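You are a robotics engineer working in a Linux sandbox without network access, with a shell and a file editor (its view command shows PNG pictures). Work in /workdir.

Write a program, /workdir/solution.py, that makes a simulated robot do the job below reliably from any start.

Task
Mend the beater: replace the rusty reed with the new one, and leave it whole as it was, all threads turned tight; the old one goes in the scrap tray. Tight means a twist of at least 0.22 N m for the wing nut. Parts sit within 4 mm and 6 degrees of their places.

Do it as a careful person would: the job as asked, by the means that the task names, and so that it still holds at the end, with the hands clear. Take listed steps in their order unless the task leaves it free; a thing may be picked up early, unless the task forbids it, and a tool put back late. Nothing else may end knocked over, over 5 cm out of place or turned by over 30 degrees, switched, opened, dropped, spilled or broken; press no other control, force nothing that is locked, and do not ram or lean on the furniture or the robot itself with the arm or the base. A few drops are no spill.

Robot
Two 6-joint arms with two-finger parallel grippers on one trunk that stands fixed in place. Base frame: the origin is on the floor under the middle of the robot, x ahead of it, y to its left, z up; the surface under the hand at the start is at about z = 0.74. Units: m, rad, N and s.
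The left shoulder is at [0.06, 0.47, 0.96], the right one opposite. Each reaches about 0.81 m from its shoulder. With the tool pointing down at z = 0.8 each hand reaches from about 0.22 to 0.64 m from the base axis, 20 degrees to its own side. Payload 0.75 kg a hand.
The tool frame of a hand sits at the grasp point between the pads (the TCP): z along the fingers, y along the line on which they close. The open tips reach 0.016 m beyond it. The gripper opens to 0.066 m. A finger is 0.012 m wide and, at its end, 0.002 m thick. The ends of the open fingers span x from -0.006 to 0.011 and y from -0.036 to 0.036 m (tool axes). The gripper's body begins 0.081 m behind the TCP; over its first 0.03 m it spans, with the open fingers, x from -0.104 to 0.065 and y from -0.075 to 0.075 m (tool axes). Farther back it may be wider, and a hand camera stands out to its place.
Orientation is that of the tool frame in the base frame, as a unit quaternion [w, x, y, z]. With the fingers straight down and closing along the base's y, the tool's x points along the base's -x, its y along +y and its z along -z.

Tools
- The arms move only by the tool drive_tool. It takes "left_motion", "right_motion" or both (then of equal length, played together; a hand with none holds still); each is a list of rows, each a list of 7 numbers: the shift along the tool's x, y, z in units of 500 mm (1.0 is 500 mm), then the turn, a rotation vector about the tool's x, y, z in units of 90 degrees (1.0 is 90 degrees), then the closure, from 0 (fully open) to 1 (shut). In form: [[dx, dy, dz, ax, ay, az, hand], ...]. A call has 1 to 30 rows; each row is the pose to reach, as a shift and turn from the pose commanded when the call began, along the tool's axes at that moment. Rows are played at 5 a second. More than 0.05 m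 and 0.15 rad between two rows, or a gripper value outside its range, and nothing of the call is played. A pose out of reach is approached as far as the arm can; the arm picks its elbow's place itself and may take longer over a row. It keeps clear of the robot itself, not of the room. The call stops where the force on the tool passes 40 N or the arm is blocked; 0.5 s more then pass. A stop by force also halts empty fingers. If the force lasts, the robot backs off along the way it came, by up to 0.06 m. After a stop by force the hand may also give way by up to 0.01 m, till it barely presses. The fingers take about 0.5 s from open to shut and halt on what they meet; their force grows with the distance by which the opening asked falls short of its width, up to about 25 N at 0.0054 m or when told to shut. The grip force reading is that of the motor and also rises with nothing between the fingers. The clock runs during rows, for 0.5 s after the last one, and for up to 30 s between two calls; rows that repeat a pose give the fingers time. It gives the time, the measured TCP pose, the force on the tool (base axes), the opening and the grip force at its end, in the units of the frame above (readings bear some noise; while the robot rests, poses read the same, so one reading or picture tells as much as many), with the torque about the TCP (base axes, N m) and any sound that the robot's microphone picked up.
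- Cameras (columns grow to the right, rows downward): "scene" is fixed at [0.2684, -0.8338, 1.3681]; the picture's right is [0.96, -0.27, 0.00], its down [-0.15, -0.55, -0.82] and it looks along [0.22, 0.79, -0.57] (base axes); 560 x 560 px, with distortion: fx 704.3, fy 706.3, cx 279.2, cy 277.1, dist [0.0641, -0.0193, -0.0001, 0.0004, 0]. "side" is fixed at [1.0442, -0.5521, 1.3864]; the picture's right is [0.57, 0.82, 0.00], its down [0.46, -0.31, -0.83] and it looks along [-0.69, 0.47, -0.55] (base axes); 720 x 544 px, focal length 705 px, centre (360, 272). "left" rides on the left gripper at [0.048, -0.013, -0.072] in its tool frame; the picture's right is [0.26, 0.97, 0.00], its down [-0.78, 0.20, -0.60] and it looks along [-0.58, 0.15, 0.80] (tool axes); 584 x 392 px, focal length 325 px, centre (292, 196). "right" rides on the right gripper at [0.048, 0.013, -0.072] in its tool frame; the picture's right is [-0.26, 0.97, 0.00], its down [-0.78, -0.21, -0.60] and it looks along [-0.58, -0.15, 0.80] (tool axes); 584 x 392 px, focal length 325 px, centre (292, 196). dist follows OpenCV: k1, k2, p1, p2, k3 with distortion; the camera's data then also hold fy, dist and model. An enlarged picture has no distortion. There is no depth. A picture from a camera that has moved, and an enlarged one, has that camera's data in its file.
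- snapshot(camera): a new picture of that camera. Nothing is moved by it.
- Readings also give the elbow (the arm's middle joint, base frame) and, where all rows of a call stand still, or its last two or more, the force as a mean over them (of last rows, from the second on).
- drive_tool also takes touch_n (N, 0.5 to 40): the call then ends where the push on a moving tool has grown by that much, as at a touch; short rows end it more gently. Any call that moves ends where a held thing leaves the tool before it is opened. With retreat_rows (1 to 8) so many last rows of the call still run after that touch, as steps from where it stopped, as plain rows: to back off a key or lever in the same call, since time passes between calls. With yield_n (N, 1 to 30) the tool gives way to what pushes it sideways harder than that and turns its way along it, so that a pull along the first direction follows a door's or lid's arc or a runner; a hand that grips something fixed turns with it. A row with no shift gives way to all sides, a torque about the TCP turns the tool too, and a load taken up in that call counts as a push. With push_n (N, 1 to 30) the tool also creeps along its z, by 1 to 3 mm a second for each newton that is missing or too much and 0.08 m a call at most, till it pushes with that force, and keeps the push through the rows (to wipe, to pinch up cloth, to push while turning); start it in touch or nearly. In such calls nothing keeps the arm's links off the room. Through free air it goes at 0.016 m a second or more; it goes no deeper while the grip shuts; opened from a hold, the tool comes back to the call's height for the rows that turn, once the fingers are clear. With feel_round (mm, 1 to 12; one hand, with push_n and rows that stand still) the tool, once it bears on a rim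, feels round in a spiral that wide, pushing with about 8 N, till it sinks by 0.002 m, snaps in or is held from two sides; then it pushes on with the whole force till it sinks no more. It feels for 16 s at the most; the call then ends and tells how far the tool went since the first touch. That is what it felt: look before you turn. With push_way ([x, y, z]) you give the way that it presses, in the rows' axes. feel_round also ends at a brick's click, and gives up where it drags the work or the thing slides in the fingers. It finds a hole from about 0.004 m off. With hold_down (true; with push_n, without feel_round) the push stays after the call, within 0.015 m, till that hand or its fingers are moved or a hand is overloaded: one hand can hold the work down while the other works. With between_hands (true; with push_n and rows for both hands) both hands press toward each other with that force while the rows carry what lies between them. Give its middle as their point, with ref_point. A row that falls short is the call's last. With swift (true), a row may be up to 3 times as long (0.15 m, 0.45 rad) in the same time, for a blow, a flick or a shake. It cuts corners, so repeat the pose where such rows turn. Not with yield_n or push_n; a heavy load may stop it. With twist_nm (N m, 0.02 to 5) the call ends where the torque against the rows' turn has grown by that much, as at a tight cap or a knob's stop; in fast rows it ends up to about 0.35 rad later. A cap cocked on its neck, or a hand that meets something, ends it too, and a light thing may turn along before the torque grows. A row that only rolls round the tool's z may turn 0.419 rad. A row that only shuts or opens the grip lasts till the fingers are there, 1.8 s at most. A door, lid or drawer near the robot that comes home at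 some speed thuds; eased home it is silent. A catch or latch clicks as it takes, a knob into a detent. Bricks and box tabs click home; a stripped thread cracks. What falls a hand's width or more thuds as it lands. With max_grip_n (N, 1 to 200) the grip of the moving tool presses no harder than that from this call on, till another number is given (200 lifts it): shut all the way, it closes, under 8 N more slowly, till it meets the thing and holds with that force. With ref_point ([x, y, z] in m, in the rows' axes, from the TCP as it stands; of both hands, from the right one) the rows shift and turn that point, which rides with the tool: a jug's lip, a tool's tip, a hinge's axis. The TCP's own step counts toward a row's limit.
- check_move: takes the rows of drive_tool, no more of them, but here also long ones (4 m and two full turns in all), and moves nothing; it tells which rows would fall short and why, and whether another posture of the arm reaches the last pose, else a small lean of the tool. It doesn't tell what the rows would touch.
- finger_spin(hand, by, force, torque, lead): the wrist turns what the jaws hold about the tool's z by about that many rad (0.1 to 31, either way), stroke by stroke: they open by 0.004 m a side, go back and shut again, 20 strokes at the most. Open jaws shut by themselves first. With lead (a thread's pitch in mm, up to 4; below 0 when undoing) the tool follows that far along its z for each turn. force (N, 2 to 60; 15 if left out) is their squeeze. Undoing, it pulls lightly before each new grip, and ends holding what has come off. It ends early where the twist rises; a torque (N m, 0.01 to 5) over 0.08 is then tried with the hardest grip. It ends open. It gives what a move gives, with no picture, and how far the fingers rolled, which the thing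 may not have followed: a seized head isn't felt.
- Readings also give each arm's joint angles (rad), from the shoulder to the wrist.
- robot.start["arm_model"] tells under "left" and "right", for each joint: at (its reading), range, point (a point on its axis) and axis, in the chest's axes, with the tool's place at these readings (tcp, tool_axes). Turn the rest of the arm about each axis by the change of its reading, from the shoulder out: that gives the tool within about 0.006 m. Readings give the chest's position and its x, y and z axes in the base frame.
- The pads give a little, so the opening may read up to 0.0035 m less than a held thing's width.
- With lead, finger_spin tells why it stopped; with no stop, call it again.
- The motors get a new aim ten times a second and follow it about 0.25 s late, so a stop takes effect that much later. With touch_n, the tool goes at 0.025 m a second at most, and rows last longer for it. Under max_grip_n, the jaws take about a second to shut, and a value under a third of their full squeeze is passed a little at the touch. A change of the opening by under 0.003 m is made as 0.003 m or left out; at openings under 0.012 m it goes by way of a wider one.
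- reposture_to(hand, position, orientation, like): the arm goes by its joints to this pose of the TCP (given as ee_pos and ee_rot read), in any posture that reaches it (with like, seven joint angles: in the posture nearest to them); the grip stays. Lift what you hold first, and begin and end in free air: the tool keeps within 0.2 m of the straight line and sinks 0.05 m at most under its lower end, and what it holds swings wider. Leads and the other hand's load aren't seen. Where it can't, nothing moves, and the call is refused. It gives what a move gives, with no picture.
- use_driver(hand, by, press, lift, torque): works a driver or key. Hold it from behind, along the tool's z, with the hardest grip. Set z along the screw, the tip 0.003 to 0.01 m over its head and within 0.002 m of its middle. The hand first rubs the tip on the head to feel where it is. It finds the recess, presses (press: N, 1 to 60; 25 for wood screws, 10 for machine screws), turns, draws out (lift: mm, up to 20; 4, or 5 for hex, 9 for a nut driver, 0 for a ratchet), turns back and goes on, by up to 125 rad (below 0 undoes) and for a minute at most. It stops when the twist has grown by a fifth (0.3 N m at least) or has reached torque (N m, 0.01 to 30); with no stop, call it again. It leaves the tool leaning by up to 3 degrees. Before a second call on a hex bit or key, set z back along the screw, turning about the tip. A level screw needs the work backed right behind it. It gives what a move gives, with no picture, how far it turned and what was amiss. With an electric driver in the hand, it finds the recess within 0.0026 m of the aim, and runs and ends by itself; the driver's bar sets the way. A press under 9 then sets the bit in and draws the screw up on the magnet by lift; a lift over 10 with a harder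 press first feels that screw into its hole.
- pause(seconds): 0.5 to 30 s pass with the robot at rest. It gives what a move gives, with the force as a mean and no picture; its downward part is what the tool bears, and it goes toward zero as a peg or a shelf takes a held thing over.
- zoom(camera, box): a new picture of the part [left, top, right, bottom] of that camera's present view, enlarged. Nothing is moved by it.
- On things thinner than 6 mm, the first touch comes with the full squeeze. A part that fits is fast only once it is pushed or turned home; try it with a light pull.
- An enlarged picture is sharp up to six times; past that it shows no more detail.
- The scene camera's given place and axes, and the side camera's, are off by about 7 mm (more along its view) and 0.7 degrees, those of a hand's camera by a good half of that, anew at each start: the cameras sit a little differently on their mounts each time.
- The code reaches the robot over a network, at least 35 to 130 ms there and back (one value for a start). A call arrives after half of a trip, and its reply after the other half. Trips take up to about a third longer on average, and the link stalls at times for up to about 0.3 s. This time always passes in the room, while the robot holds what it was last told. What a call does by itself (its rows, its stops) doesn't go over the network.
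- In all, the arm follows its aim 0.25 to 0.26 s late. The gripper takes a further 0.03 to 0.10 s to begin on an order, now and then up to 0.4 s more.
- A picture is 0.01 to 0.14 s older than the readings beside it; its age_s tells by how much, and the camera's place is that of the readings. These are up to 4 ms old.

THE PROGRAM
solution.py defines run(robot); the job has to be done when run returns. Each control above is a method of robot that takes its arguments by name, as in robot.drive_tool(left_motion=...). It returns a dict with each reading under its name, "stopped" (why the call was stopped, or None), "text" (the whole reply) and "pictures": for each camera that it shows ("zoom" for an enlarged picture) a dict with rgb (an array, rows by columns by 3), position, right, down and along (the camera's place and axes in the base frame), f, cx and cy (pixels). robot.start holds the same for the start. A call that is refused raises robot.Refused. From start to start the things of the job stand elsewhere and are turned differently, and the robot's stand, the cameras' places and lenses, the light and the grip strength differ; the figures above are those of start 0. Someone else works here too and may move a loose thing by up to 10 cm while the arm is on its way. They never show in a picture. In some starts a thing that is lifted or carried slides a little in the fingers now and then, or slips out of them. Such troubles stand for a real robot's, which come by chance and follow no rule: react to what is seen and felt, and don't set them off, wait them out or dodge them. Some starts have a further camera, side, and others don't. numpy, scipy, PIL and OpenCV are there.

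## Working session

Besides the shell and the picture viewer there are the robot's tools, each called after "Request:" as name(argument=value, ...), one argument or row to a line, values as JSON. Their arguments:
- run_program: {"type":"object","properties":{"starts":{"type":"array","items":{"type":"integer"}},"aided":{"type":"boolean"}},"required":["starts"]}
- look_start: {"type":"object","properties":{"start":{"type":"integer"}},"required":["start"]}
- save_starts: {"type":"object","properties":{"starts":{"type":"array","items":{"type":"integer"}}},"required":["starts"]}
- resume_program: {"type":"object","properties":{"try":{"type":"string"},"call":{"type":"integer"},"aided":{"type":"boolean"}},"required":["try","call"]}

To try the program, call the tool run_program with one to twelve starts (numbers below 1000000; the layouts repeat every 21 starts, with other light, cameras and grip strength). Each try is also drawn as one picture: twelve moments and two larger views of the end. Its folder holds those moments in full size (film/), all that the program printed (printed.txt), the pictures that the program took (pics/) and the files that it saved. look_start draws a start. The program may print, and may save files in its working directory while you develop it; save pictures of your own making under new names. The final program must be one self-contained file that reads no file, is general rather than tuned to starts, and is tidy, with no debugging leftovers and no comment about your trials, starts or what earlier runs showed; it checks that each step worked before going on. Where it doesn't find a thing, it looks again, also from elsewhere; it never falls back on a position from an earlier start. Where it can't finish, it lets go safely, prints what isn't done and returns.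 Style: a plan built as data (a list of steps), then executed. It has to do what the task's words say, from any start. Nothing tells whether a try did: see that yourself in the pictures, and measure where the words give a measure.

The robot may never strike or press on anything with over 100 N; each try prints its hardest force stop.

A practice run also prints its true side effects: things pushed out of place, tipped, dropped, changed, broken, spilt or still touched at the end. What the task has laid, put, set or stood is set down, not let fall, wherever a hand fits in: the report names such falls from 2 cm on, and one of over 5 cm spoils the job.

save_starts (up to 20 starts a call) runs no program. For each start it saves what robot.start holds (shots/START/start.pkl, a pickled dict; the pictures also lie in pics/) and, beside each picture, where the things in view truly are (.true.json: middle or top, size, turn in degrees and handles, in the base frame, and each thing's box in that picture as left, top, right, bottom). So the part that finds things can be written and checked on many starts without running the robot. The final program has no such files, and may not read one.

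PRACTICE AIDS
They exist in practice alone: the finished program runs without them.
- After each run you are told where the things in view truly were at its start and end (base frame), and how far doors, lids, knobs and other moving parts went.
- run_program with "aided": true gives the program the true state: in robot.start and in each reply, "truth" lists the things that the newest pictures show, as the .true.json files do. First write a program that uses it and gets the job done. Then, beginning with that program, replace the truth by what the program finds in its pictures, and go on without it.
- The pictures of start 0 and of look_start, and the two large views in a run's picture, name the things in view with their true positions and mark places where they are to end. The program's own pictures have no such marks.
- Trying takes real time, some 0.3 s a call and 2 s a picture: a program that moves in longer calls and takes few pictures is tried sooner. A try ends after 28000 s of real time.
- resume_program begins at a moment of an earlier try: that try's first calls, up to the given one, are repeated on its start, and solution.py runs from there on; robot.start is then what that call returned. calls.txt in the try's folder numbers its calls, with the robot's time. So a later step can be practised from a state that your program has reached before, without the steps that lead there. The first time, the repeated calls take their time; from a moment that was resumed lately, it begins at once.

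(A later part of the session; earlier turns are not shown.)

```bash
cd /workdir && cat src/d_vision.py
```

```text
# ---------------------------------------------------------------- seeing

def likeness(colour, rgb):
    """From 0 to 1: how well pixel values go with a colour's name."""
    r, g, b = np.moveaxis(np.log(np.asarray(rgb, np.float32) + 6), -1, 0)
    green = np.minimum(g - r, g - b + 0.04)
    measure = {"wood": lambda: np.minimum((r - g) / 0.12, (r - 3.6) / 0.3),
               "blue": lambda: (b - r - 0.2) / 0.3,
               "mat": lambda: green / 0.1,
               "metal": lambda: 1.3 - green / 0.1,
               "grey": lambda: np.minimum(1.3 - green / 0.1, 2 - np.abs(r - b) / 0.2),
               "dark": lambda: (4.5 - np.maximum(np.maximum(r, g), b)) / 0.3}[colour]()
    return np.clip(measure, 0, 1)


def blocked(eye, points, solids, swell=0.0):
    """Which of the sight lines from the eye to the points pass through one of the solids."""
    hit = np.zeros(len(points), bool)
    for shape, where in solids:
        own_eye, ways = (eye - where[:3, 3]) @ where[:3, :3], (points - eye) @ where[:3, :3]
        for part in shape:
            start = part.planes[:, :3] @ own_eye + part.planes[:, 3] - swell
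            rate = ways @ part.planes[:, :3].T
            rate[np.abs(rate) < 1e-9] = 1e-9
            share = -start / rate
            enter = np.where(rate < 0, share, 0).max(axis=1).clip(0)
            leave = np.where(rate > 0, share, 1).min(axis=1).clip(None, 1)
            hit |= enter < leave
    return hit


class View:
    """A picture, free of distortion, and the camera that took it."""

    def __init__(self, picture, camera):
        self.camera = camera
        self.focal = np.array([picture["f"], picture.get("fy", picture["f"])], float)
        self.centre = np.array([picture["cx"], picture["cy"]], float)
        rgb = np.ascontiguousarray(picture["rgb"])
        if np.any(picture.get("dist", 0)):
            lens = np.array([[self.focal[0], 0, self.centre[0]], [0, self.focal[1], self.centre[1]], [0, 0, 1]])
            rgb = cv2.undistort(rgb, lens, np.asarray(picture["dist"], float))
        self.centre -= 0.5
        self.rgb = rgb.astype(np.float32)
        self.size = np.array(rgb.shape[1::-1])
        self.blurred = {}

    def pixels(self, points, eye=None):
        local = at(inv(self.camera.pose if eye is None else eye), points)
        return local[..., :2] / np.maximum(local[..., 2:], 1e-3) * self.focal + self.centre

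    def inside(self, pixels, margin=3):
        return np.all((pixels > margin) & (pixels < self.size - 1 - margin), axis=-1)

    def read(self, pixels, image=None):
        grid = pixels.reshape(len(pixels), -1, 2).astype(np.float32)
        image = self.rgb if image is None else image
        values = cv2.remap(image, grid, None, cv2.INTER_LINEAR, borderMode=cv2.BORDER_CONSTANT)
        return values.reshape(pixels.shape[:-1] + image.shape[2:])

    def tint(self, colour, blur):
        """The blurred likeness of the picture to a colour and to the mat."""
        if (colour, blur) not in self.blurred:
            both = np.dstack([likeness(colour, self.rgb), likeness("mat", self.rgb)])
            self.blurred[colour, blur] = cv2.GaussianBlur(both, (0, 0), blur * 0.6)
        return self.blurred[colour, blur]

    def hidden(self, points, margin=0.0):
        """Which of the points the robot or a thing hides from the camera."""
        eye = self.camera.pose[:3, 3]
        things = [thing for thing in self.camera.belief.things if thing is not self.camera.parent]
        rough = [solid for thing in things if thing.name in ROBOT_PARTS for solid in thing.solids()]
        fine = [solid for thing in things if thing.name not in ROBOT_PARTS for solid in thing.solids()]
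        return blocked(eye, points, rough, margin) | blocked(eye, points, fine, -0.1 * MM)


ROBOT_PARTS = ("left", "right", "finger")


class Marks:
    """Points on those edges of a thing that a view should show."""

    def __init__(self, view, thing, spacing=5, anywhere=False):
        self.view, self.thing = view, thing
        where = thing.pose
        eye = at(inv(where), view.camera.pose[:3, 3])
        a, b, n1, n2 = np.moveaxis(np.concatenate([part.edges for part in thing.shape]), 1, 0)
        part = np.concatenate([[i] * len(p.edges) for i, p in enumerate(thing.shape)]).astype(int)
        front1, front2 = (np.sum(unit(eye - a) * n, axis=1) for n in (n1, n2))
        outline = (front1 > 0) != (front2 > 0)
        crease = (np.minimum(front1, front2) > 0.12) & (np.sum(n1 * n2, axis=1) < 0.5)
        along, out = unit(b - a), unit(n1 + n2)
        side = unit(np.cross(along, eye - a))
        side *= np.sign(np.sum(side * out, axis=1))[:, None]
        inset = np.array([p.rounding for p in thing.shape])[part, None] * (
            np.where(outline[:, None], side, out) - n1 - n2)
        length = np.linalg.norm(unit(a - eye) - unit(b - eye), axis=1) * view.focal[0] * (outline | crease)
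        counts = np.diff(np.cumsum(np.minimum(length / spacing, 100)).astype(int), prepend=0)
        edge = np.repeat(np.arange(len(a)), counts)
        share = (np.arange(len(edge)) - (np.cumsum(counts) - counts)[edge] + 0.5) / counts[edge]
        points = (a + inset)[edge] + (b - a)[edge] * share[:, None]
        probes = at(where, points + out[edge] * MM)
        if anywhere:
            keep = ~blocked(view.camera.pose[:3, 3], probes, [(thing.shape, where)], -0.1 * MM)
        else:
            keep = view.inside(view.pixels(probes), 5)
            keep[keep] = ~view.hidden(probes[keep], 0 if thing.name == "finger" else 0.7 * MM)
        self.edge, self.points, self.count = edge[keep], points[keep], int(keep.sum())
        self.along, self.side, self.outline = along[self.edge], side[self.edge], outline[self.edge]
        self.colours = np.array([p.colour for p in thing.shape])[part[self.edge]]
        self.lengthwise = np.abs(self.along[:, 1]) > 0.9
        eye, beside = view.camera.pose[:3, 3], at(where, self.points + 2.5 * MM * self.side)
        behind = [solid for other in view.camera.belief.things for solid in other.solids()
                  if other.shape[0].colour == thing.shape[0].colour]
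        self.stark = self.outline & ~blocked(eye, eye + 3 * (beside - eye), behind)

    def lay(self):
        """Their pixels, with unit steps along the edge and outward across it."""
        steps = np.stack([0 * self.along, self.along, self.side]) * 1e-4
        here, ahead, out = self.view.pixels(at(self.thing.pose, self.points + steps))
        tangent = unit(ahead - here)
        normal = tangent[:, ::-1] * (1, -1)
        return here, tangent, normal * np.sign(np.sum(normal * (out - here), axis=1))[:, None]

    def match(self, reach):
        """Look for each point's edge in the picture, up to so many pixels across it."""
        here, tangent, self.normal = self.lay()
        steps = np.arange(-reach - 4, reach + 4.1, 0.5)
        grid = (here[:, None, None] + self.normal[:, None, None] * steps[:, None, None]
                + tangent[:, None, None] * np.array([-2, -0.7, 0.7, 2])[:, None])
        profile = self.view.read(np.clip(grid, 0, self.view.size - 1)).mean(axis=2)
        smooth = cv2.GaussianBlur(profile, (5, 1), 1.0)
        slope = np.linalg.norm(smooth[:, 9:-7] - smooth[:, 7:-9], axis=2)
        inner, outer = profile[:, 3:-13], profile[:, 13:-3]
        strength = np.linalg.norm(np.log(inner + 12) - np.log(outer + 12), axis=2)
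        worth = np.minimum(slope / 8, 1) * (0.3 + np.tanh(strength / 0.4)) * (1 + slope / 200)
        for colour in set(self.colours):
            mine = self.colours == colour
            anyway = 0.7 if colour == "metal" else 0.05       # metal mirrors what is round it
            worth[mine] *= anyway + (1 - anyway) * likeness(colour, inner[mine])
            rim = mine & self.outline
            if colour in ("wood", "blue"):
                worth[rim] *= 1 - 0.5 * likeness(colour, outer[rim])
            if colour == "grey":
                worth[rim] *= 0.15 + 0.85 * likeness("mat", outer[rim])
        peak = (slope[:, 1:-1] >= slope[:, :-2]) & (slope[:, 1:-1] > slope[:, 2:])
        worth = worth[:, 1:-1] * peak
        best = np.argmax(worth * np.exp(-0.5 * (steps[9:-9] / (0.8 * reach)) ** 2), axis=1)
        row = np.arange(self.count)
        low, top, high = (slope[row, best + k] for k in range(3))
        offset = steps[9:-9][best] + 0.25 * np.clip((low - high) / np.minimum(low - 2 * top + high, -1e-6), -1, 1)
        self.target = here + self.normal * offset[:, None]
        self.worth = np.clip(worth[row, best] - 0.1, 0, 1)

    def misfit(self):
        """Pixels by which the points miss their edges, how that changes with the thing's pose, and their weights."""
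        camera, where = self.view.camera.pose, self.thing.pose
        points = at(where, self.points)
        local = at(inv(camera), points)
        miss = np.sum((self.view.pixels(points) - self.target) * self.normal, axis=1)
        across = self.normal * self.view.focal / local[:, 2:]
        rate = np.c_[across, -np.sum(across * local[:, :2], axis=1) / local[:, 2]] @ camera[:3, :3].T
        self.per_mm = self.view.focal[0] / local[:, 2] * MM
        shared = np.bincount(self.edge)[self.edge] * (0.2 ** 2 + (0.15 * self.per_mm) ** 2) / 2
        weight = self.worth * np.where(self.outline, 1, 0.5) / (0.5 ** 2 + shared)
        return miss, np.c_[rate, np.cross(points - where[:3, 3], rate)], weight

    def hits(self):
        """For each point of the outline, whether it lies on an edge of the picture."""
        miss = self.misfit()[0]
        return ((np.abs(miss) < np.maximum(1.2, 0.5 * self.per_mm)) & (self.worth > 0.15))[self.outline]


def say_of(marks):
    """Weights for the points of outlines: the few on a long thing's ends count for more than those on its sides."""
    lengthwise = np.concatenate([m.lengthwise[m.outline] for m in marks] + [[]]) > 0
    say = np.where(lengthwise, 1, np.clip(0.7 * lengthwise.sum() / max((~lengthwise).sum(), 1), 1, 4))
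    return say * len(say) / max(say.sum(), 1)


class Sighting:
    """The belief as it would be if these things show in the view near where a step of the errors takes them."""

    def __init__(self, view, things, step, reach):
        belief = view.camera.belief
        before = belief.state()
        self.marks, self.surprise, cov = [], 0.0, before[1]
        for reach in [r for r in (12, 8, 5) if r < reach + 2] + [4, 3, 2.5]:
            belief.restore(before, step)
            self.marks = [marks for marks in (Marks(view, thing) for thing in things) if marks.count]
            for marks in self.marks:
                marks.match(reach)
            for _ in range(3 if self.marks else 0):
                info, pull = np.zeros_like(cov), np.zeros(len(cov))
                for marks in self.marks:
                    miss, rate, weight = marks.misfit()
                    weight *= np.where(marks.stark | (reach < 5), 1, 0.05) / (1 + (miss / (0.3 * reach)) ** 2) ** 2
                    rates = marks.thing.rates_from(view.camera)
                    info += rates.T @ (rate.T * weight @ rate) @ rates
                    pull -= rates.T @ (rate.T @ (miss * weight))
                keep = np.linalg.inv(np.eye(len(cov)) + info @ before[1])
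                force = keep @ (info @ step + pull)
                step, cov = before[1] @ force, before[1] @ keep
                self.surprise = float(step @ force)
                belief.restore(before, step)
        hits = np.concatenate([marks.hits() for marks in self.marks] + [[]])
        say = say_of(self.marks)
        self.count, self.share = len(hits), hits @ say / max(len(hits), 1)
        self.score = self.count * (1.6 * self.share - 0.6) - 0.5 * self.surprise
        self.state = belief.state()[0], (cov + cov.T) / 2
        belief.restore(before)


def guesses(view, things, keep=6):
    """Steps of the errors to begin a fit from: none, and where that is too unsure, the best by the colours."""
    cov, pivot = view.camera.belief.cov, things[0].pose[:3, 3]
    found = [(np.zeros(len(cov)), 3.0)]
    marks = [m for m in (Marks(view, thing, 4, anywhere=True) for thing in things) if m.outline.any()]
    if not marks:
        return found
    rates = things[0].rates_from(view.camera)
    spread = rates @ cov @ rates.T + 1e-12 * np.eye(6)
    root, chance = np.linalg.cholesky(spread), np.random.default_rng(0)
    slide = unit(np.linalg.solve(root, np.r_[things[0].pose[:3, 1], 0, 0, 0]))
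    points = np.concatenate([at(m.thing.pose, m.points[m.outline]) for m in marks])
    normals = np.concatenate([m.lay()[2][m.outline] for m in marks])
    colours = np.concatenate([m.colours[m.outline] for m in marks])
    odds = say_of(marks) * (0.15 + view.inside(view.pixels(points), -20))
    some = chance.choice(len(points), 100, p=odds / odds.sum())
    points, normals, colours = points[some], normals[some], colours[some]

    def pixels(draws):
        steps = draws @ root.T
        axes = Rotation.from_rotvec(steps[:, 3:]).as_matrix()
        return view.pixels((points - pivot) @ axes.transpose(0, 2, 1) + pivot + steps[:, None, :3])

    def rated(draws, blur):
        here, score = pixels(draws), -0.15 * np.sum(draws ** 2, axis=1)
        for colour in set(colours):
            mine, image = colours == colour, view.tint(colour, blur)
            inner, outer = (view.read(here[:, mine] + s * blur * normals[mine], image) for s in (-1, 1))
            score += np.sum(inner[..., 0] * (1.05 - outer[..., 0] + 0.6 * outer[..., 1]) - 0.5 * inner[..., 1], axis=1)
        return here, score

    draws = chance.normal(size=(40, 6))
    unsure = np.median(np.linalg.norm(pixels(draws) - pixels(0 * draws[:1]), axis=2))
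    found = [(np.zeros(len(cov)), float(np.clip(2.5 * unsure, 3, 8)))]
    if unsure < 2.5:
        return found
    size = np.ptp(view.pixels(points), axis=0).max()
    blur = int(np.clip(min(unsure / 3, size / 6), 2, 12))
    draws = 1.25 * chance.normal(size=(int(np.clip(150 * (unsure / blur) ** 2, 600, 6000)), 6))
    here, score = rated(draws, blur)
    for _ in range(keep):
        best = np.argmax(score)
        score[np.abs(here - here[best]).mean(axis=(1, 2)) < 1.5 * blur] = -np.inf
        draw = draws[best]
        for fine in np.maximum(blur // np.array([1, 1, 2, 2, 3, 12]), 2):
            for near in (chance.normal(size=(200, 6)) * min(1.2 * fine / unsure, 0.6), np.outer(np.linspace(-4, 4, 81), slide)):
                near = draw + np.r_[near, np.zeros((1, 6))]
                draw = near[np.argmax(rated(near, fine)[1])]
        found.append((cov @ rates.T @ np.linalg.solve(spread, root @ draw), 12))
    return found


def sight(view, things):
    """The best sighting of things that belong together."""
    return max((Sighting(view, things, step, reach) for step, reach in guesses(view, things)), key=lambda s: s.score)
```

```bash
cd /workdir && cat src/e_arm.py src/f_bench.py
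```

```text
# ---------------------------------------------------------------- the arms

UPPER_ARM, FOREARM, HAND_LENGTH = np.array([0.0595, 0, 0.3]), 0.3, 0.2
JOINT_AXES = np.array([Z, Y, Y, Z, Y, Z])
JOINT_RANGE = np.array([(-1.7, 1.7), (-1.2, 1.17), (0.55, 2.7), (-1.9, 1.9), (0.3, 2.12), (-2.92, 2.92)])
WEIGHTS = {1: ((0.02, 0, 0.2), 8.0), 2: ((0, 0, 0.15), 7.0), 5: ((0.01, 0, 0.09), 6.0)}    # link: where, N
DROOP = np.array([0, 20, 9, 0, 0, 0]) * 1e-3            # rad by which the joints rest beyond their aim,
DRAG = np.array([1.6, 13, 6, 2.8, 2.5, 4]) * 1e-3       # by which they trail it,
JERK = np.array([1.2, 3, 3.5, 2, 2.5, 2.5]) * 1e-3      # and by which a small step of theirs comes out amiss
SLACK = np.array([0.8, 1, 1.2, 2.5, 2, 1.5]) * 1e-3     # rad of the readings' error that change with posture
ROLL = np.eye(6)[5]
WRIST_REACH, FULL_OPENING = 0.59, 0.066
FINGER_TIP = np.array([3.6, 0, 15.4]) * MM
DOWN = turned(Y * np.pi)


def links(q):
    """The frames after each of the six joints, and the tool's, from the shoulder."""
    frames, here = [], np.eye(4)
    for angle, axis, reach in zip(q, JOINT_AXES, (0 * Z, 0 * Z, UPPER_ARM, FOREARM * Z, 0 * Z, 0 * Z)):
        here = here @ pose(reach, turn(axis * angle))
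        frames.append(here)
    return np.array(frames + [here @ pose(HAND_LENGTH * Z)])


def joint_rates(frames, point):
    """How a point of the tool shifts, and the tool turns, with each joint."""
    axes = np.einsum("jab,jb->ja", frames[:6, :3, :3], JOINT_AXES)
    return np.r_[np.cross(axes, point - frames[:6, :3, 3]).T, axes.T]


def joints_for(tool):
    """Joint angles for a tool pose seen from the shoulder, elbow up; the arm is straight where it is too far."""
    wrist = tool[:3, 3] - HAND_LENGTH * tool[:3, 2]
    out, upper = np.hypot(*wrist[:2]), norm(UPPER_ARM)
    bend = np.arccos(np.clip((wrist @ wrist - upper ** 2 - FOREARM ** 2) / (2 * upper * FOREARM), -1, 1))
    kink = np.arctan2(UPPER_ARM[0], UPPER_ARM[2])
    lean = np.arctan2(out, wrist[2]) - np.arctan2(FOREARM * np.sin(bend), upper + FOREARM * np.cos(bend))
    q = [np.arctan2(wrist[1], wrist[0]), lean - kink, bend + kink]
    rest = (turn(Z * q[0]) @ turn(Y * (q[1] + q[2]))).T @ tool[:3, :3]
    return np.r_[q, np.arctan2(rest[1, 2], rest[0, 2]), np.arccos(np.clip(rest[2, 2], -1, 1)),
                 np.arctan2(rest[2, 1], -rest[2, 0])]


def ease_of(q):
    """How far (rad) the joints stay from their limits; below zero they are beyond them."""
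    return min((q - JOINT_RANGE[:, 0]).min(), (JOINT_RANGE[:, 1] - q).min())


class Arm(Thing):
    """An arm, as the tool's true pose. Its value: the joint readings' offsets, their slack, and their sag by load."""

    def __init__(self, belief, side, link):
        self.link, self.sign = link, 1 if side == "left" else -1
        self.shoulder = np.array([0.06, 0.47 * self.sign, 0.96])
        foot = Thing(belief, "shoulder", value=pose(self.shoulder), doubt=doubts(1.2, 1.2, 0.15))
        doubt = np.r_[0.024, 0.02, 0.02, 0.06, 0.045, 0.055, SLACK, 0, 0.0012, 0.003, 0.008, 0.008, 0]
        super().__init__(belief, side, PALM, foot, np.zeros(18), doubt)
        usual, rates = links((0.8 * -self.sign, 0.45, 1.2, 0, 1.45, 0)), np.zeros((3, len(belief.cov)))
        rates[:, self.slot][:, :6] = joint_rates(usual, usual[-1, :3, 3])[:3]
        belief.measure(rates, np.zeros(3), np.full(3, 10 * MM))      # the offsets turn the tool more than they shift it
        self.fingers = [Thing(belief, "finger", finger(s), self) for s in (-1, 1)]
        s = -self.sign
        mount = np.c_[(-0.256 * s, 0.9667, 0), (-0.7757, -0.2054 * s, -0.5967), (-0.5768, -0.1527 * s, 0.8025)]
        mount = pose((0.048, 0.0129 * s, -0.0723), Rotation.from_matrix(mount).as_matrix())
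        self.camera = Thing(belief, side + " camera", (), self, mount, doubts(2.4, 2.4, 0.3, 0.3))
        self.camera.loosen_along_z(4.5 * MM)
        self.joints = self.aim = self.cached = self.load = None
        self.offset, self.way, self.opening = DROOP.copy(), np.zeros(6), FULL_OPENING

    stepped = staticmethod(np.add)

    def read(self, reply):
        """Take in the readings."""
        q = np.array(reply[self.name + "_joint angles"])[[0, 1, 3, 4, 5, 6]]
        q *= (-1, 1, 1, -1, 1, -1) if self.name == "left" else 1
        frames = links(q)
        rates = joint_rates(frames, frames[-1, :3, 3])[:3]
        miss = reply[self.name + "_ee_pos"] - self.shoulder - frames[-1, :3, 3]
        q += rates.T @ np.linalg.solve(rates @ rates.T + 0.02 * np.eye(3), miss)
        if self.joints is not None:
            kept = np.exp(-norm((q - self.joints) * (1, 1, 1, 1, 1, 0.1)) / 0.4 - 0.01)
            scale = np.ones(len(self.belief.cov))
            scale[self.slot][6:12] = kept
            self.belief.cov *= np.outer(scale, scale)
            self.value = self.value * scale[self.slot]
            self.loosen(np.r_[np.zeros(6), SLACK * np.sqrt(1 - kept ** 2), np.zeros(6)])
        self.joints, self.cached = q, None
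        self.torques = sum(joint_rates(frames, at(frames[i], where))[2] * -weight * (np.arange(6) <= i)
                           for i, (where, weight) in WEIGHTS.items()) - (0, 6, 2.7, 0, 0, 0)
        self.width = reply[self.name + "_width"]
        for s, thing in zip((-1, 1), self.fingers):
            thing.value = pose(Y * s * self.width / 2)

    @property
    def errors(self):
        return self.value[:6] + self.value[6:12] + self.value[12:] * self.torques

    @property
    def frames(self):
        if self.cached is None or self.cached[0] is not self.value:
            self.cached = self.value, links(self.joints + self.errors)
        return self.parent.pose @ self.cached[1]

    @property
    def pose(self):
        return self.frames[-1]

    def own_rates(self):
        rates = joint_rates(self.frames, np.zeros(3))
        return np.c_[rates, rates, rates * self.torques]

    def solids(self, q=None):
        frames = self.frames if q is None else self.parent.pose @ links(q + self.errors)
        return [(PALM, frames[-1])] + [(shape, frames[i]) for i, shape in LINKS.items()]

    def finger_solids(self, tool, opening):
        return [(thing.shape, tool @ pose(Y * s * opening / 2)) for s, thing in zip((-1, 1), self.fingers)]

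    def body(self, q):
        """The arm with its fingers and its load, as they would be at these readings."""
        solids = self.solids(q)
        move = solids[0][1] @ inv(self.pose)
        riders = [thing for thing in self.belief.things if thing is not self and thing.rides_on(self)]
        return solids + [(shape, move @ where) for thing in riders for shape, where in thing.solids()]

    def solve(self, target):
        """The joint readings at which the tool would truly be at this pose."""
        return joints_for(inv(self.parent.pose) @ target) - self.errors

    def ease(self, target):
        return ease_of(self.solve(target))

    def hoisted(self, target, height):
        """The pose so far above another, drawn in where the arm is too short."""
        target = raised(target, height)
        wrist = at(target, -HAND_LENGTH * Z) - self.shoulder
        excess = max(np.hypot(*wrist[:2]) - np.sqrt(max(WRIST_REACH ** 2 - wrist[2] ** 2, 0.04)), 0)
        return pose(-excess * unit(wrist * (1, 1, 0))) @ target

    def commanded(self, aim=None):
        return pose(self.shoulder) @ links(self.aim if aim is None else aim)[-1]

    def synchronise(self):
        """Make the commanded pose a known one."""
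        self.aim, self.offset = self.joints - DROOP, DROOP.copy()
        x, y, z, w = Rotation.from_matrix(self.commanded()[:3, :3]).as_quat()
        self.link.call("reposture_to", hand=self.name, position=self.commanded()[:3, 3].tolist(),
                       orientation=[float(v) for v in (w, x, y, z)])

    def drive(self, aims, openings=None, **options):
        """Play joint aims, a row each; gives why the robot stopped, if it did."""
        openings = np.broadcast_to(self.opening if openings is None else openings, len(aims))
        for first in range(0, len(aims), 30):
            start, rows, spin = inv(self.commanded()), [], np.zeros(3)
            for aim, opening in zip(aims[first:first + 30], openings[first:]):
                step = start @ self.commanded(aim)
                short = turn_of(step)
                spin = min(short, short - 2 * np.pi * unit(short), key=lambda v: norm(v - spin))
                rows.append(np.r_[step[:3, 3] / 0.5, spin / (np.pi / 2), 1 - opening / FULL_OPENING].tolist())
                last, self.opening = aim, float(opening)
            stopped = self.link.call("drive_tool", **{self.name + "_motion": rows}, **options)["stopped"]
            self.aim = self.joints - self.offset if stopped else last
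            if stopped:
                return stopped
        return None

    def follow(self, path, holds=1, free=True, **options):
        """Lead the joints through readings, aiming past each by what its friction keeps back."""
        aims, here, before = [], self.joints, self.aim
        for q in path:
            moves = np.abs(q - here) > 0.0012
            self.way, here = np.where(moves, np.sign(q - here), self.way), np.where(moves, q, here)
            aim = here - self.offset + DRAG * self.way
            step = gap(self.commanded(before), self.commanded(aim))
            count = int(max(norm(step[:3]) / 0.047, norm(step[3:]) / 0.14)) + 1
            aims += [before + (aim - before) * (i + 1) / count for i in range(count)]
            before = aim
        stopped = self.drive(aims + [before] * holds, **options)
        if free and not stopped:
            self.offset = self.joints - self.aim + DRAG * self.way
        return stopped

    def line(self, *targets, speed=0.1, **options):
        """Take the tool straight through poses (m/s)."""
        path = []
        for start, target in zip((self.pose,) + targets, targets):
            step = gap(start, target)
            count = int(max(norm(step[:3]) / speed, norm(step[3:]) / min(6 * speed, 0.55)) * 5) + 1
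            path += [self.solve(nudged(start, step * (i + 1) / count)) for i in range(count)]
        if any(np.abs(b - a).max() > 0.6 or ease_of(b) < -0.15 for a, b in zip([self.joints] + path, path)):
            raise Trouble(f"the {self.name} arm cannot go straight there")
        return self.follow(path, **options)

    def swing(self, route, speed=0.2):
        """Take the joints straight through these readings."""
        path = []
        for start, end in zip([self.joints] + route, route):
            distance = norm(links(end)[-1, :3, 3] - links(start)[-1, :3, 3])
            count = int(max(distance / speed, np.abs(end - start).max() / 0.6) * 5) + 1
            path += list(np.linspace(start, end, count + 1)[1:])
        self.offset = (self.offset + DROOP) / 2
        return self.follow(path)

    def rolled(self, angle, pace=0.4):
        """Aims that turn the tool about its own axis, by so many rad a row at most."""
        return list(np.linspace(self.aim, self.aim + ROLL * angle, int(abs(angle) / pace) + 2)[1:])

    def grip(self, opening, rows=1, **options):
        return self.drive([self.aim] * rows, opening, **options)

    def misses(self, target, points):
        """By how much points of the tool and its turn miss a pose, and how that changes with each joint."""
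        frames = self.frames
        now = at(frames[-1], points)
        rates = [joint_rates(frames, point) for point in now]
        return (np.r_[(at(target, points) - now).ravel(), gap(frames[-1], target)[3:]],
                np.concatenate([r[:3] for r in rates] + [rates[0][3:]]))

    def settle(self, target, points=((0, 0, 0),), across=0.8, up=1.5, lean=1.0, tries=8):
        """Work the tool's points to within so many mm of their places, by as few joints as will do."""
        allowed = np.r_[np.tile((across, across, up), len(points)) * MM, [lean * DEG] * 3]
        for attempt in range(tries + 1):
            miss, rates = self.misses(target, points)
            miss, rates = miss / allowed, rates / allowed[:, None]
            if attempt == tries or np.linalg.norm(miss.reshape(-1, 3), axis=1).max() < 1:
                break
            choices = []
            for used in itertools.product((0, 1), repeat=6):
                part = rates * used
                step = np.linalg.solve(part.T @ part + 100 * np.eye(6), part.T @ miss)
                jerk = JERK * np.where(np.sign(step) == self.way, 1, 1.6)
                if any(used) and np.all(np.abs(step[np.flatnonzero(used)]) > 0.0012):
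                    choices.append((norm(part @ step - miss) ** 2 + 0.5 * np.sum((part * jerk) ** 2), step))
            if not choices:
                break
            self.follow([self.joints + min(choices, key=lambda c: c[0])[1]])
        return np.linalg.norm(miss.reshape(-1, 3), axis=1).max()


class Link:
    """The robot, with both arms kept up to date from each of its replies."""

    def __init__(self, robot, belief):
        self.robot, self.reply = robot, robot.start
        self.arms = [Arm(belief, side, self) for side in ("left", "right")]
        for arm in self.arms:
            arm.read(robot.start)

    def call(self, tool, **arguments):
        reply = getattr(self.robot, tool)(**arguments)
        if "left_ee_pos" in reply:
            self.reply = reply
            for arm in self.arms:
                arm.read(reply)
        return reply


# ---------------------------------------------------------------- the bench and how it is watched

TABLE_HEIGHT = 0.74
CAP_SEAT, REED_SEAT, BLOCK_SEAT = pose(Z * 0.111), pose(Z * 0.030), pose(Z * 0.010)
STUD_SPAN, STUD_TOP, NUT_SEAT = 0.129, 0.147, 0.135
CELL, MAP_CORNER, MAP_SIZE = 0.005, np.array([0.1, -0.6]), (140, 240)


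def corners(things):
    return np.concatenate([at(thing.pose, part.corners) for thing in things for part in thing.shape])


class Mat:
    """A map of where the bare mat has been seen."""

    cells = np.dstack([np.moveaxis(np.indices(MAP_SIZE), 0, 2) * CELL + MAP_CORNER, np.full(MAP_SIZE, TABLE_HEIGHT)])

    def __init__(self):
        self.bare = np.zeros(MAP_SIZE, np.uint8)

    def add(self, view):
        colours = view.read(view.pixels(self.cells), cv2.GaussianBlur(view.rgb, (0, 0), 1.2))
        green = (likeness("mat", colours) > 0.7) & (colours[..., 1] > 35)
        self.bare |= cv2.morphologyEx(green.astype(np.uint8), cv2.MORPH_OPEN, np.ones((3, 3)))

    def add_under(self, thing):
        own = at(inv(thing.pose), self.cells)[..., :2]
        self.bare |= np.all(np.abs(own) < thing.shape[0].corners[:, :2].max(axis=0) + 0.012, axis=2)

    def margins(self, shape, places):
        """How far inside the mat a shape stays at each of these poses."""
        bare = cv2.morphologyEx(self.bare, cv2.MORPH_CLOSE, np.ones((3, 3)))
        depth = cv2.distanceTransform(np.pad(bare, 1), cv2.DIST_L2, 5)[1:-1, 1:-1] * CELL
        dots, places = np.concatenate([part.dots for part in shape]), np.array(places)
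        points = dots @ places[:, :2, :3].transpose(0, 2, 1) + places[:, None, :2, 3]
        cells = np.clip(((points - MAP_CORNER) / CELL).round().astype(int), 0, np.array(MAP_SIZE) - 1)
        return depth[cells[..., 0], cells[..., 1]].min(axis=1)


class Bench:
    """The arms, the cameras and the things of the job."""

    def __init__(self, robot):
        self.belief = belief = Belief()
        self.link, self.mat = Link(robot, belief), Mat()
        self.arms = self.left, self.right = self.link.arms
        picture = robot.start["pictures"]["scene"]
        axes = Rotation.from_matrix(np.c_[picture["right"], picture["down"], picture["along"]]).as_matrix()
        self.scene = Thing(belief, "scene camera", value=pose(picture["position"], axes), doubt=doubts(5, 5, 0.5, 0.5))
        self.scene.loosen_along_z(9 * MM)
        self.lenses = {camera: View(robot.start["pictures"][camera.name.split()[0]], camera)
                       for camera in (self.scene, self.left.camera, self.right.camera)}
        self.table = Thing(belief, "table", value=pose(Z * TABLE_HEIGHT), doubt=doubts(up=1.5))
        self.frame = Thing(belief, "beater", FRAME, self.table)
        self.cap = Thing(belief, "cap", CAP, self.frame, CAP_SEAT, doubts(0.1))
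        self.nuts = {name: Thing(belief, name + " nut", NUT, self.frame, pose((0, s * STUD_SPAN, NUT_SEAT)), doubts(yaw=3))
                     for name, s in (("left", 1), ("right", -1))}
        self.old_reed = Thing(belief, "rusty reed", reed_shape("dark"), self.frame, REED_SEAT, doubts(0.3))
        self.block = Thing(belief, "reed block", BLOCK, self.table)
        self.new_reed = Thing(belief, "new reed", reed_shape("blue"), self.block, BLOCK_SEAT, doubts(0.7, 0.3, 0.3, 0.3))
        self.tray = Thing(belief, "scrap tray", TRAY, self.table)
        for thing in (self.frame, self.block, self.tray):
            self.mark_found(thing, False)

    def mark_found(self, thing, found):
        for other in self.belief.things:
            if other.rides_on(thing):
                other.found = found

    def base_of(self, thing):
        """What stands on the table, or is held, and bears a thing."""
        return thing if thing.parent is self.table or thing.parent in self.arms else self.base_of(thing.parent)

    def group(self, thing):
        """What is looked for to tell where a thing is."""
        if thing is self.frame:
            return [thing] + [self.cap] * (self.cap.parent is thing)
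        if thing is self.block:
            return [self.new_reed] * (self.new_reed.parent is thing) + [thing]
        return [thing]

    def view(self, camera, points=None):
        """A new picture; with points, enlarged round them as far as that shows more."""
        name, lens = camera.name.split()[0], self.lenses[camera]
        if points is not None:
            pixels = np.clip(lens.pixels(points), 0, lens.size)
            scale = lens.focal[0] / np.linalg.norm(points - camera.pose[:3, 3], axis=1).mean()
            times = min((lens.size / (np.ptp(pixels, axis=0) + 0.03 * scale)).min(), 3000 / scale, 6)
            if times > 1.25:
                half = lens.size / times / 2
                middle = np.clip((pixels.min(axis=0) + pixels.max(axis=0)) / 2, half, lens.size - half)
                window = [int(v) for v in np.r_[middle - half, middle + half].round()]
                return View(self.link.call("zoom", camera=name, box=window)["pictures"]["zoom"], camera)
        return View(self.link.call("snapshot", camera=name)["pictures"][name], camera)

    def see(self, view, things, need=0.6, least=15):
        """Take in what the view tells of things that belong together; gives whether they showed."""
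        if sum(Marks(view, thing).count for thing in things) < least:
            return False
        sighting = sight(view, things)
        good = sighting.count >= least and sighting.share >= need and sighting.surprise < 45
        if good:
            self.belief.restore(sighting.state)
        return good

    def see_again(self, view, thing, doubt, pivot=None, need=0.6):
        """The same for a thing that may have been moved by about so much since it was last seen."""
        before, things = self.belief.state(), self.group(thing)
        if sum(Marks(view, thing).count for thing in things) < 15:
            return False
        still = sight(view, things)
        thing.loosen(doubt, pivot)
        if sight(view, things).score < still.score + 0.08 * still.count + 3:
            self.belief.restore(before)
        if self.see(view, things, need):
            return True
        self.belief.restore(before)
        return False

    def look(self, camera, *things, points=None):
        """Take a picture of things, or of points on them; gives whether all of them showed."""
        view = self.view(camera, corners(things) if points is None else points)
        return all([self.see(view, self.group(thing)) for thing in things])

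    def search(self, view, thing, near, reach):
        """Look for a thing that stands on the table, outward from a pose."""
        before, was_found = self.belief.state(), thing.found
        self.mark_found(thing, True)

        def tried(place, doubt):
            self.belief.restore(before)
            thing.place(flat(*place[:2, 3], 0, yaw_of(place)), doubt, self.table)
            if not view.inside(view.pixels(thing.pose[:3, 3]), -40):
                return None
            sighting = sight(view, self.group(thing))
            self.belief.restore(sighting.state)
            sighting.place = thing.pose
            whole = view.inside(view.pixels(corners([thing]))).mean() > 0.45 and thing.pose[0, 3] > 0.2
            return sighting if whole and sighting.count > 40 and sighting.share > 0.4 else None

        step, best = 0.06 if thing.shape is NUT else 0.12, None
        places = itertools.product(np.arange(-4, 5) * step, np.arange(-4, 5) * step, np.array([0, 40, -40, 90]) * DEG)
        for x, y, yaw in sorted(places, key=lambda p: np.hypot(*p[:2]) + 0.12 * abs(p[2])):
            if np.hypot(x, y) <= reach and 0.2 < near[0, 3] + x < 0.7 and not (best and best.share > 0.8):
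                sighting = tried(pose((x, y, 0)) @ near @ turned(Z * yaw), doubts(0.37 * step / MM, yaw=14))
                again = sighting and tried(sighting.place, doubts(0.12 * step / MM, yaw=4))
                best = max(filter(None, (best, sighting, again)), key=lambda s: s.score, default=None)
        found = best is not None and best.share > 0.62
        self.belief.restore(best.state if found else before)
        self.mark_found(thing, was_found or found)
        return found
```

```bash
cd /workdir && cat src/g_moves.py src/h_plans.py
```

```text
# ---------------------------------------------------------------- getting about

HOIST, HOISTS = 0.045, sorted(itertools.product(range(6), repeat=2), key=sum)


def hand(place=(0, 0, 0), heading=0.0, lean=0.0):
    """A tool pose with the fingers down, then swung toward where the camera looks."""
    return flat(*place, heading) @ turned(-Y * lean) @ DOWN


class Mover(Bench):
    """Takes the arms about without touching anything, and finds places to look from."""

    def __init__(self, robot):
        super().__init__(robot)
        self.keep_out = []

    def other(self, arm):
        return self.right if arm is self.left else self.left

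    def surroundings(self, *skipped):
        """All solids but those of these things and of what rides on them."""
        things = [thing for thing in self.belief.things if not any(thing.rides_on(skip) for skip in skipped)]
        return [solid for thing in things for solid in thing.solids()] + [(FURNITURE, self.table.pose)] + self.keep_out

    def route(self, arm, target):
        """Joint readings that lead to a pose with room to spare, the lowest such way; or None."""
        around, end = Solids(self.surroundings(arm)), arm.solve(target)
        ends = [(links(q)[-1, :2, 3], Solids(arm.body(q)).room(around)) for q in (arm.joints, end)]
        if ends[1][1] < -0.002 or ease_of(end) < -0.05:
            return None

        @functools.cache
        def clear(a, b):
            count = int(max(norm(links(a)[-1, :3, 3] - links(b)[-1, :3, 3]) / 0.02, np.abs(np.subtract(b, a)).max() / 0.12))
            for q in np.linspace(a, b, count + 2)[1:]:
                need = min([0.025] + [room + 0.15 * norm(links(q)[-1, :2, 3] - place) for place, room in ends])
                if Solids(arm.body(q)).room(around) < need - 0.003:
                    return False
            return True

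        for detour in ([], [self.rest_pose(arm)]):
            for up, down in HOISTS:
                stops = ([arm.hoisted(arm.pose, HOIST * (i + 1)) for i in range(up)] + detour
                         + [arm.hoisted(target, HOIST * (down - i)) for i in range(down)])
                route = [np.clip(arm.solve(stop), *JOINT_RANGE.T) for stop in stops] + [end]
                if all(clear(tuple(a), tuple(b)) for a, b in zip([arm.joints] + route, route)):
                    return route
        return None

    def travel(self, arm, target):
        route = self.route(arm, target)
        if route is None and self.rest(self.other(arm)):
            route = self.route(arm, target)
        if route is None:
            raise Trouble(f"the {arm.name} arm finds no free way")
        self.check(arm, arm.swing(route, 0.12 if arm.load else 0.22))

    def check(self, arm, stopped):
        if stopped:
            raise Trouble(f"the {arm.name} arm was stopped: {stopped}")

    @staticmethod
    def rest_pose(arm):
        return hand((0.3, 0.38 * arm.sign, 1.1), -50 * DEG * arm.sign, 8 * DEG)

    def rest(self, arm):
        """Take an empty hand out of the way; gives whether it moved."""
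        away = norm(gap(arm.pose, self.rest_pose(arm))[:3]) > 0.05 and not arm.load
        route = away and self.route(arm, self.rest_pose(arm))
        if route:
            self.check(arm, arm.swing(route, 0.25))
        return bool(route)

    def vantage(self, arm, points, heading, slope, distance, also=()):
        """A free tool pose from which the arm's camera sees the points well.

        It looks, as nearly as may be, along that heading, by that slope off the vertical and from that far."""
        around, lens, mount = Solids(self.surroundings(arm) + list(also)), self.lenses[arm.camera], arm.camera.value
        screens, middle = self.other(arm).solids(), (points.min(axis=0) + points.max(axis=0)) / 2
        changes = itertools.product((0, 15, -15, 30, -30, 50, -50, 75, -75, 110, -110, 180), (0, -12, 12, -25, 25),
                                    (1, 1.2, 0.85, 1.45, 1.8), (0.4, 0.2, 0))
        costs = {change: abs(change[0]) / 60 + abs(change[1]) / 25 + abs(np.log(change[2])) * 2.5 for change in changes}
        best, best_cost = None, np.inf
        for (swerve, tip, scale, above), cost in sorted(costs.items(), key=lambda item: item[1]):
            if cost >= best_cost:
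                break
            way = mount[:3, :3] @ unit(Z - above * Y)
            axes = hand((0, 0, 0), heading + swerve * DEG, slope + tip * DEG - np.arccos(way[2]))[:3, :3]
            eye = middle - axes @ way * distance * scale
            tool = pose(eye - axes @ mount[:3, 3], axes)
            if arm.ease(tool) > 0.03:
                shown = lens.inside(lens.pixels(points, tool @ mount), 15)
                shown &= ~blocked(eye, points, screens + arm.finger_solids(tool, arm.width), 0.002)
                cost += 4 * (1 - shown.mean())
                if cost < best_cost and Solids(arm.body(arm.solve(tool))).room(around) > 0.025:
                    best, best_cost = tool, cost
        return best

    def go_to_look(self, arm, points, heading, slope, distance, also=()):
        """Take an arm's camera to such a place; gives whether there was one."""
        tool = self.vantage(arm, points, heading, slope, distance, also)
        route = tool is not None and self.route(arm, tool)
        if route:
            self.check(arm, arm.swing(route))
        return bool(route)

    def find(self, thing, near, reach=0.15):
        """Search for a thing round a pose: with the scene camera, then with each hand's from several sides."""
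        region = near[:3, 3] + min(reach, 0.15) * np.array([X, -X, Y, -Y])
        for side in (None, 0, -70, 70):
            for arm in sorted(self.arms, key=lambda arm: norm(arm.shoulder - near[:3, 3])):
                if side is None:
                    view = self.view(self.scene, region + Z * 0.05 if reach < 0.2 else None)
                elif not arm.load and self.go_to_look(arm, region, (side - 30 * arm.sign) * DEG, 30 * DEG, 0.36):
                    view = self.view(arm.camera)
                else:
                    continue
                if self.search(view, thing, near, reach):
                    return
                if side is None and not self.rest(arm) and not self.rest(self.other(arm)):
                    break
        raise Trouble(f"the {thing.name} is not to be found")


# ---------------------------------------------------------------- choosing grasps and places

def pinches(height, offsets=(0,)):
    """Ways to hold a long thing across its thickness: the tool's pose on it, and what speaks against that."""
    return [(hand((0, offset * MM, height * MM), heading * DEG, lean * DEG) @ pose(-FINGER_TIP),
             0.3 * (lean / 45) ** 2 + 0.3 * (offset / 60) ** 2 + 0.1 * (lean < 0))
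            for offset in offsets for lean in range(-24, 49, 6) for heading in (90, -90)]


class Handling:
    """How a kind of thing is held, how far it is lifted out of its seat and how much room it takes on the mat."""

    def __init__(self, grasps, width, spare, lift, space=()):
        self.grasps, self.width, self.opening, self.lift, self.space = grasps, width, width + spare, lift, space


FOR_FRAME = Handling(pinches(114), 0.034, 0.024, 0.012)
FOR_CAP = Handling(pinches(9), 0.034, 0.022, 0.05, [box(25, 154, (3, 60)), box(52, 30, (3, 80)), box(78, 30, (80, 200))])
FOR_REED = Handling(pinches(76, (0, -20, 20, -40, 40, -60, 60)), 0.012, 0.028, 0.04)
FOR_NUT = Handling([(hand(Z * 0.0225, heading), 0) for heading in (0, np.pi)], 0.04, 0.013, 0.03, [box(14, 26, (3, 25))])
TRAY_FLOOR, TRAY_SIDE, REED_HEIGHT, LAST_LEAN = 0.004, 0.0595, 0.09, 76 * DEG


class Planner(Mover):
    """Works out which arm holds what, how, and where things are put."""

    def handling(self, thing):
        return (FOR_FRAME if thing is self.frame else FOR_CAP if thing is self.cap
                else FOR_NUT if thing.shape is NUT else FOR_REED)

    def seat(self, thing):
        """A part's place on the frame."""
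        if thing.shape is NUT:
            return pose((0, STUD_SPAN if thing is self.nuts["left"] else -STUD_SPAN, NUT_SEAT))
        return CAP_SEAT if thing is self.cap else REED_SEAT

    def choose(self, thing, stations, gone=(), near=()):
        """The cost, arm and grasp that best serve to hold a thing at all these poses; None if there is none.

        What is gone will be out of the way by then; the fingers may come close to what is near."""
        handling, options = self.handling(thing), []
        held = thing.parent in self.arms
        for arm in [thing.parent] if held else self.arms:
            for grasp, cost in [(inv(thing.value), 0)] if held else handling.grasps:
                eases = itertools.takewhile(lambda ease: ease > 0.04, (arm.ease(place @ grasp) for place in stations))
                eases = list(eases)
                if len(eases) == len(stations):
                    options.append((cost + max(0.35 - min(eases), 0), arm, grasp))
        if not options:
            return None
        wide, close = (Solids(self.surroundings(*self.arms, thing, *gone, *more)) for more in ((), near))
        riders = [rider for rider in self.belief.things if rider.rides_on(thing) and rider not in gone]
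        own = Solids([(rider.shape, inv(thing.pose) @ rider.pose) for rider in riders])
        for cost, arm, grasp in sorted(options, key=lambda option: option[0])[:30]:
            if Solids([(PALM, grasp)]).room(own) > 0.004 and all(
                    Solids(arm.solids(arm.solve(place @ grasp))).room(wide) > 0.006
                    and Solids(arm.finger_solids(place @ grasp, handling.opening)).room(close) > 0.002
                    for place in stations):
                return cost, arm, grasp
        return None

    def ways_out(self, thing, place):
        """A thing's poses from its place out into the free; a reed leaves the frame over the posts, to the front."""
        if self.handling(thing) is FOR_REED and norm(gap(self.frame.pose @ REED_SEAT, place)[:3]) < 0.02:
            return [place, raised(place, 0.091), pose(-0.045 * self.frame.pose[:3, 0]) @ raised(place, 0.105)]
        return [place, raised(place, self.handling(thing).lift)]

    def spot(self, thing, gone=(), reserved=()):
        """The cost, arm and grasp for laying a thing aside, and the free place on the mat for it; or None."""
        here, space = thing.pose, self.handling(thing).space
        yaws = np.arange(0, 360, 45) * DEG if thing.shape is NUT else yaw_of(here) + np.arange(-60, 61, 15) * DEG
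        places = [flat(x, here[1, 3] + y, self.table.pose[2, 3], yaw) for x in np.arange(0.2, 0.62, 0.015)
                  for y in np.arange(-0.3, 0.31, 0.02) for yaw in yaws]
        margins = self.mat.margins(thing.shape, places)
        around = Solids(self.surroundings(*self.arms, thing, *gone) + list(reserved))
        ranked = sorted((norm(gap(here, place) * (1, 1, 0, 0, 0, 0.1 * (thing is self.cap))) + 4 * max(0.035 - margin, 0), i)
                        for i, (place, margin) in enumerate(zip(places, margins)) if margin > 0.012)
        free = (places[i] for _, i in ranked if Solids([(space, places[i])]).room(around) > 0.002)
        start = [] if thing.parent in self.arms else self.ways_out(thing, here)
        found = []
        for place in itertools.islice(free, 60 if start else 2000):
            choice = self.choose(thing, start + [place, raised(place, 0.03)], gone)
            found += [choice + (place,)] if choice else []
            if len(found) >= (8 if start else 40) or (choice and choice[0] < 0.1):
                break
        return min(found, key=lambda option: option[0], default=None)

    def tipping(self, place, side, lean):
        """The shifts of the open hand by which a reed that leans in the tray is let down on the lower finger."""
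        def edge(angle):
            return REED_HEIGHT * (side * np.sin(angle) * self.tray.pose[:3, 0] + np.cos(angle) * Z)
        first = lean + np.arcsin((FULL_OPENING - FOR_REED.width) / 2 / REED_HEIGHT)
        return [pose(edge(angle) - edge(first)) @ place for angle in np.linspace(first, LAST_LEAN, 4)[1:]]

    def scrap_place(self, gone=()):
        """The cost, arm and grasp for the rusty reed, where it is leant in the tray and how it is let down; or None."""
        reed, found = self.old_reed, []
        start = [] if reed.parent in self.arms else self.ways_out(reed, reed.pose)
        for side, lean, flip in itertools.product((1, -1), np.array((20, 8)) * DEG, (0, np.pi)):
            foot = (-side * (TRAY_SIDE - 0.012), 0, TRAY_FLOOR + 0.004 * np.sin(lean))
            place = self.tray.pose @ pose(foot, turn(Y * side * lean) @ turn(Z * flip))
            path = self.tipping(place, side, lean)
            choice = self.choose(reed, start + [raised(place, 0.04), place, path[-1]], gone, [self.tray])
            found += [(choice[0] + 0.1 * (lean < 0.2),) + choice[1:] + (place, path)] if choice else []
        return min(found, key=lambda option: option[0], default=None)

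    def seat_for(self, part, gone=()):
        """The cost, arm and grasp for putting a part on the frame, and its seat, either way round; or None."""
        start = [] if part.parent in self.arms else self.ways_out(part, part.pose)
        seats = [self.seat(part) @ turned(Z * flip) for flip in (0, np.pi)]
        choices = [(self.choose(part, start + self.ways_out(part, self.frame.pose @ seat), gone), seat) for seat in seats]
        return min((choice + (seat,) for choice, seat in choices if choice), key=lambda option: option[0], default=None)

    def neighbours(self):
        """What stands round the beater."""
        return Solids([solid for solid in self.surroundings(*self.arms, self.frame) if solid[0] is not FURNITURE])

    def slide_choice(self, place):
        """The cost, arm and grasp for sliding the beater to a place, and a pose to pass on the way; or None."""
        here, around = self.frame.pose, self.neighbours()

        def room(a, b):
            return min(Solids([(FRAME, nudged(a, gap(a, b) * share))]).room(around) for share in (0.25, 0.5, 0.75, 1))

        passes = [pose(Y * aside) @ nudged(here, gap(here, place) * share)
                  for aside in (0, 0.01, -0.01, 0.022, -0.022, 0.035, -0.035) for share in (0.5, 0.25, 0.75)]
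        rooms = [min(room(here, via), room(place, via), 0.02) for via in passes]
        choice = max(rooms) > min(0.008, 0.7 * room(here, here), 0.7 * room(place, place)) and self.choose(
            self.frame, [here, raised(here, 0.02), place])
        return choice + (passes[np.argmax(rooms)],) if choice else None

    def effort(self):
        """What speaks against doing the job with the beater where it is."""
        nuts, total = list(self.nuts.values()), 0.0
        for plan in ([lambda nut=nut: self.choose(nut, self.ways_out(nut, nut.pose)) for nut in nuts]
                     + [lambda: self.seat_for(self.new_reed, nuts + [self.cap, self.old_reed]),
                        lambda: self.scrap_place(nuts + [self.cap]), lambda: self.spot(self.cap, nuts)]):
            choice = plan()
            if choice is None:
                return np.inf
            total += choice[0]
        return total

    def work_place(self):
        """Where on the mat the arms can best work on the beater; None if that is where it stands."""
        here, kept = self.frame.pose, self.frame.value
        places = [flat(x, here[1, 3] + y, here[2, 3], yaw * DEG) for x in np.arange(0.35, 0.5, 0.01)
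                  for y in np.arange(-0.12, 0.121, 0.015) for yaw in (0, 10, -10, 20, -20)]

        def drawback(place):
            points = at(place, (STUD_SPAN * Y, -STUD_SPAN * Y, 0 * Y))[:, :2]
            far = np.array([np.linalg.norm(points - arm.shoulder[:2], axis=1) for arm in self.arms])
            return (5 * np.maximum(far[:, :2].min(axis=0) - 0.53, 0).sum() + 3 * np.maximum(far[:, 2] - 0.58, 0).sum()
                    + norm(gap(here, place) * (0.5, 0.5, 0, 0, 0, 0.3)))

        around = self.neighbours()
        places = [place for place, margin in zip(places, self.mat.margins(FRAME[:1], places)) if margin > 0]
        free = (place for place in sorted(places, key=drawback) if Solids([(FRAME, place)]).room(around) > 0.015)
        found = [(self.effort(), None)]
        for place in itertools.islice(free, 40):
            if len(found) > 4 or found[0][0] < 0.3:
                break
            choice = self.slide_choice(place)
            self.frame.value = inv(self.table.pose) @ place
            effort = self.effort() + choice[0] + 0.2 if choice else np.inf
            self.frame.value = kept
            found += [(effort, place)] * bool(effort < np.inf)
        effort, place = min(found, key=lambda option: option[0])
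        if effort == np.inf:
            raise Trouble("there is no place where the arms reach all parts of the beater")
        return place
```

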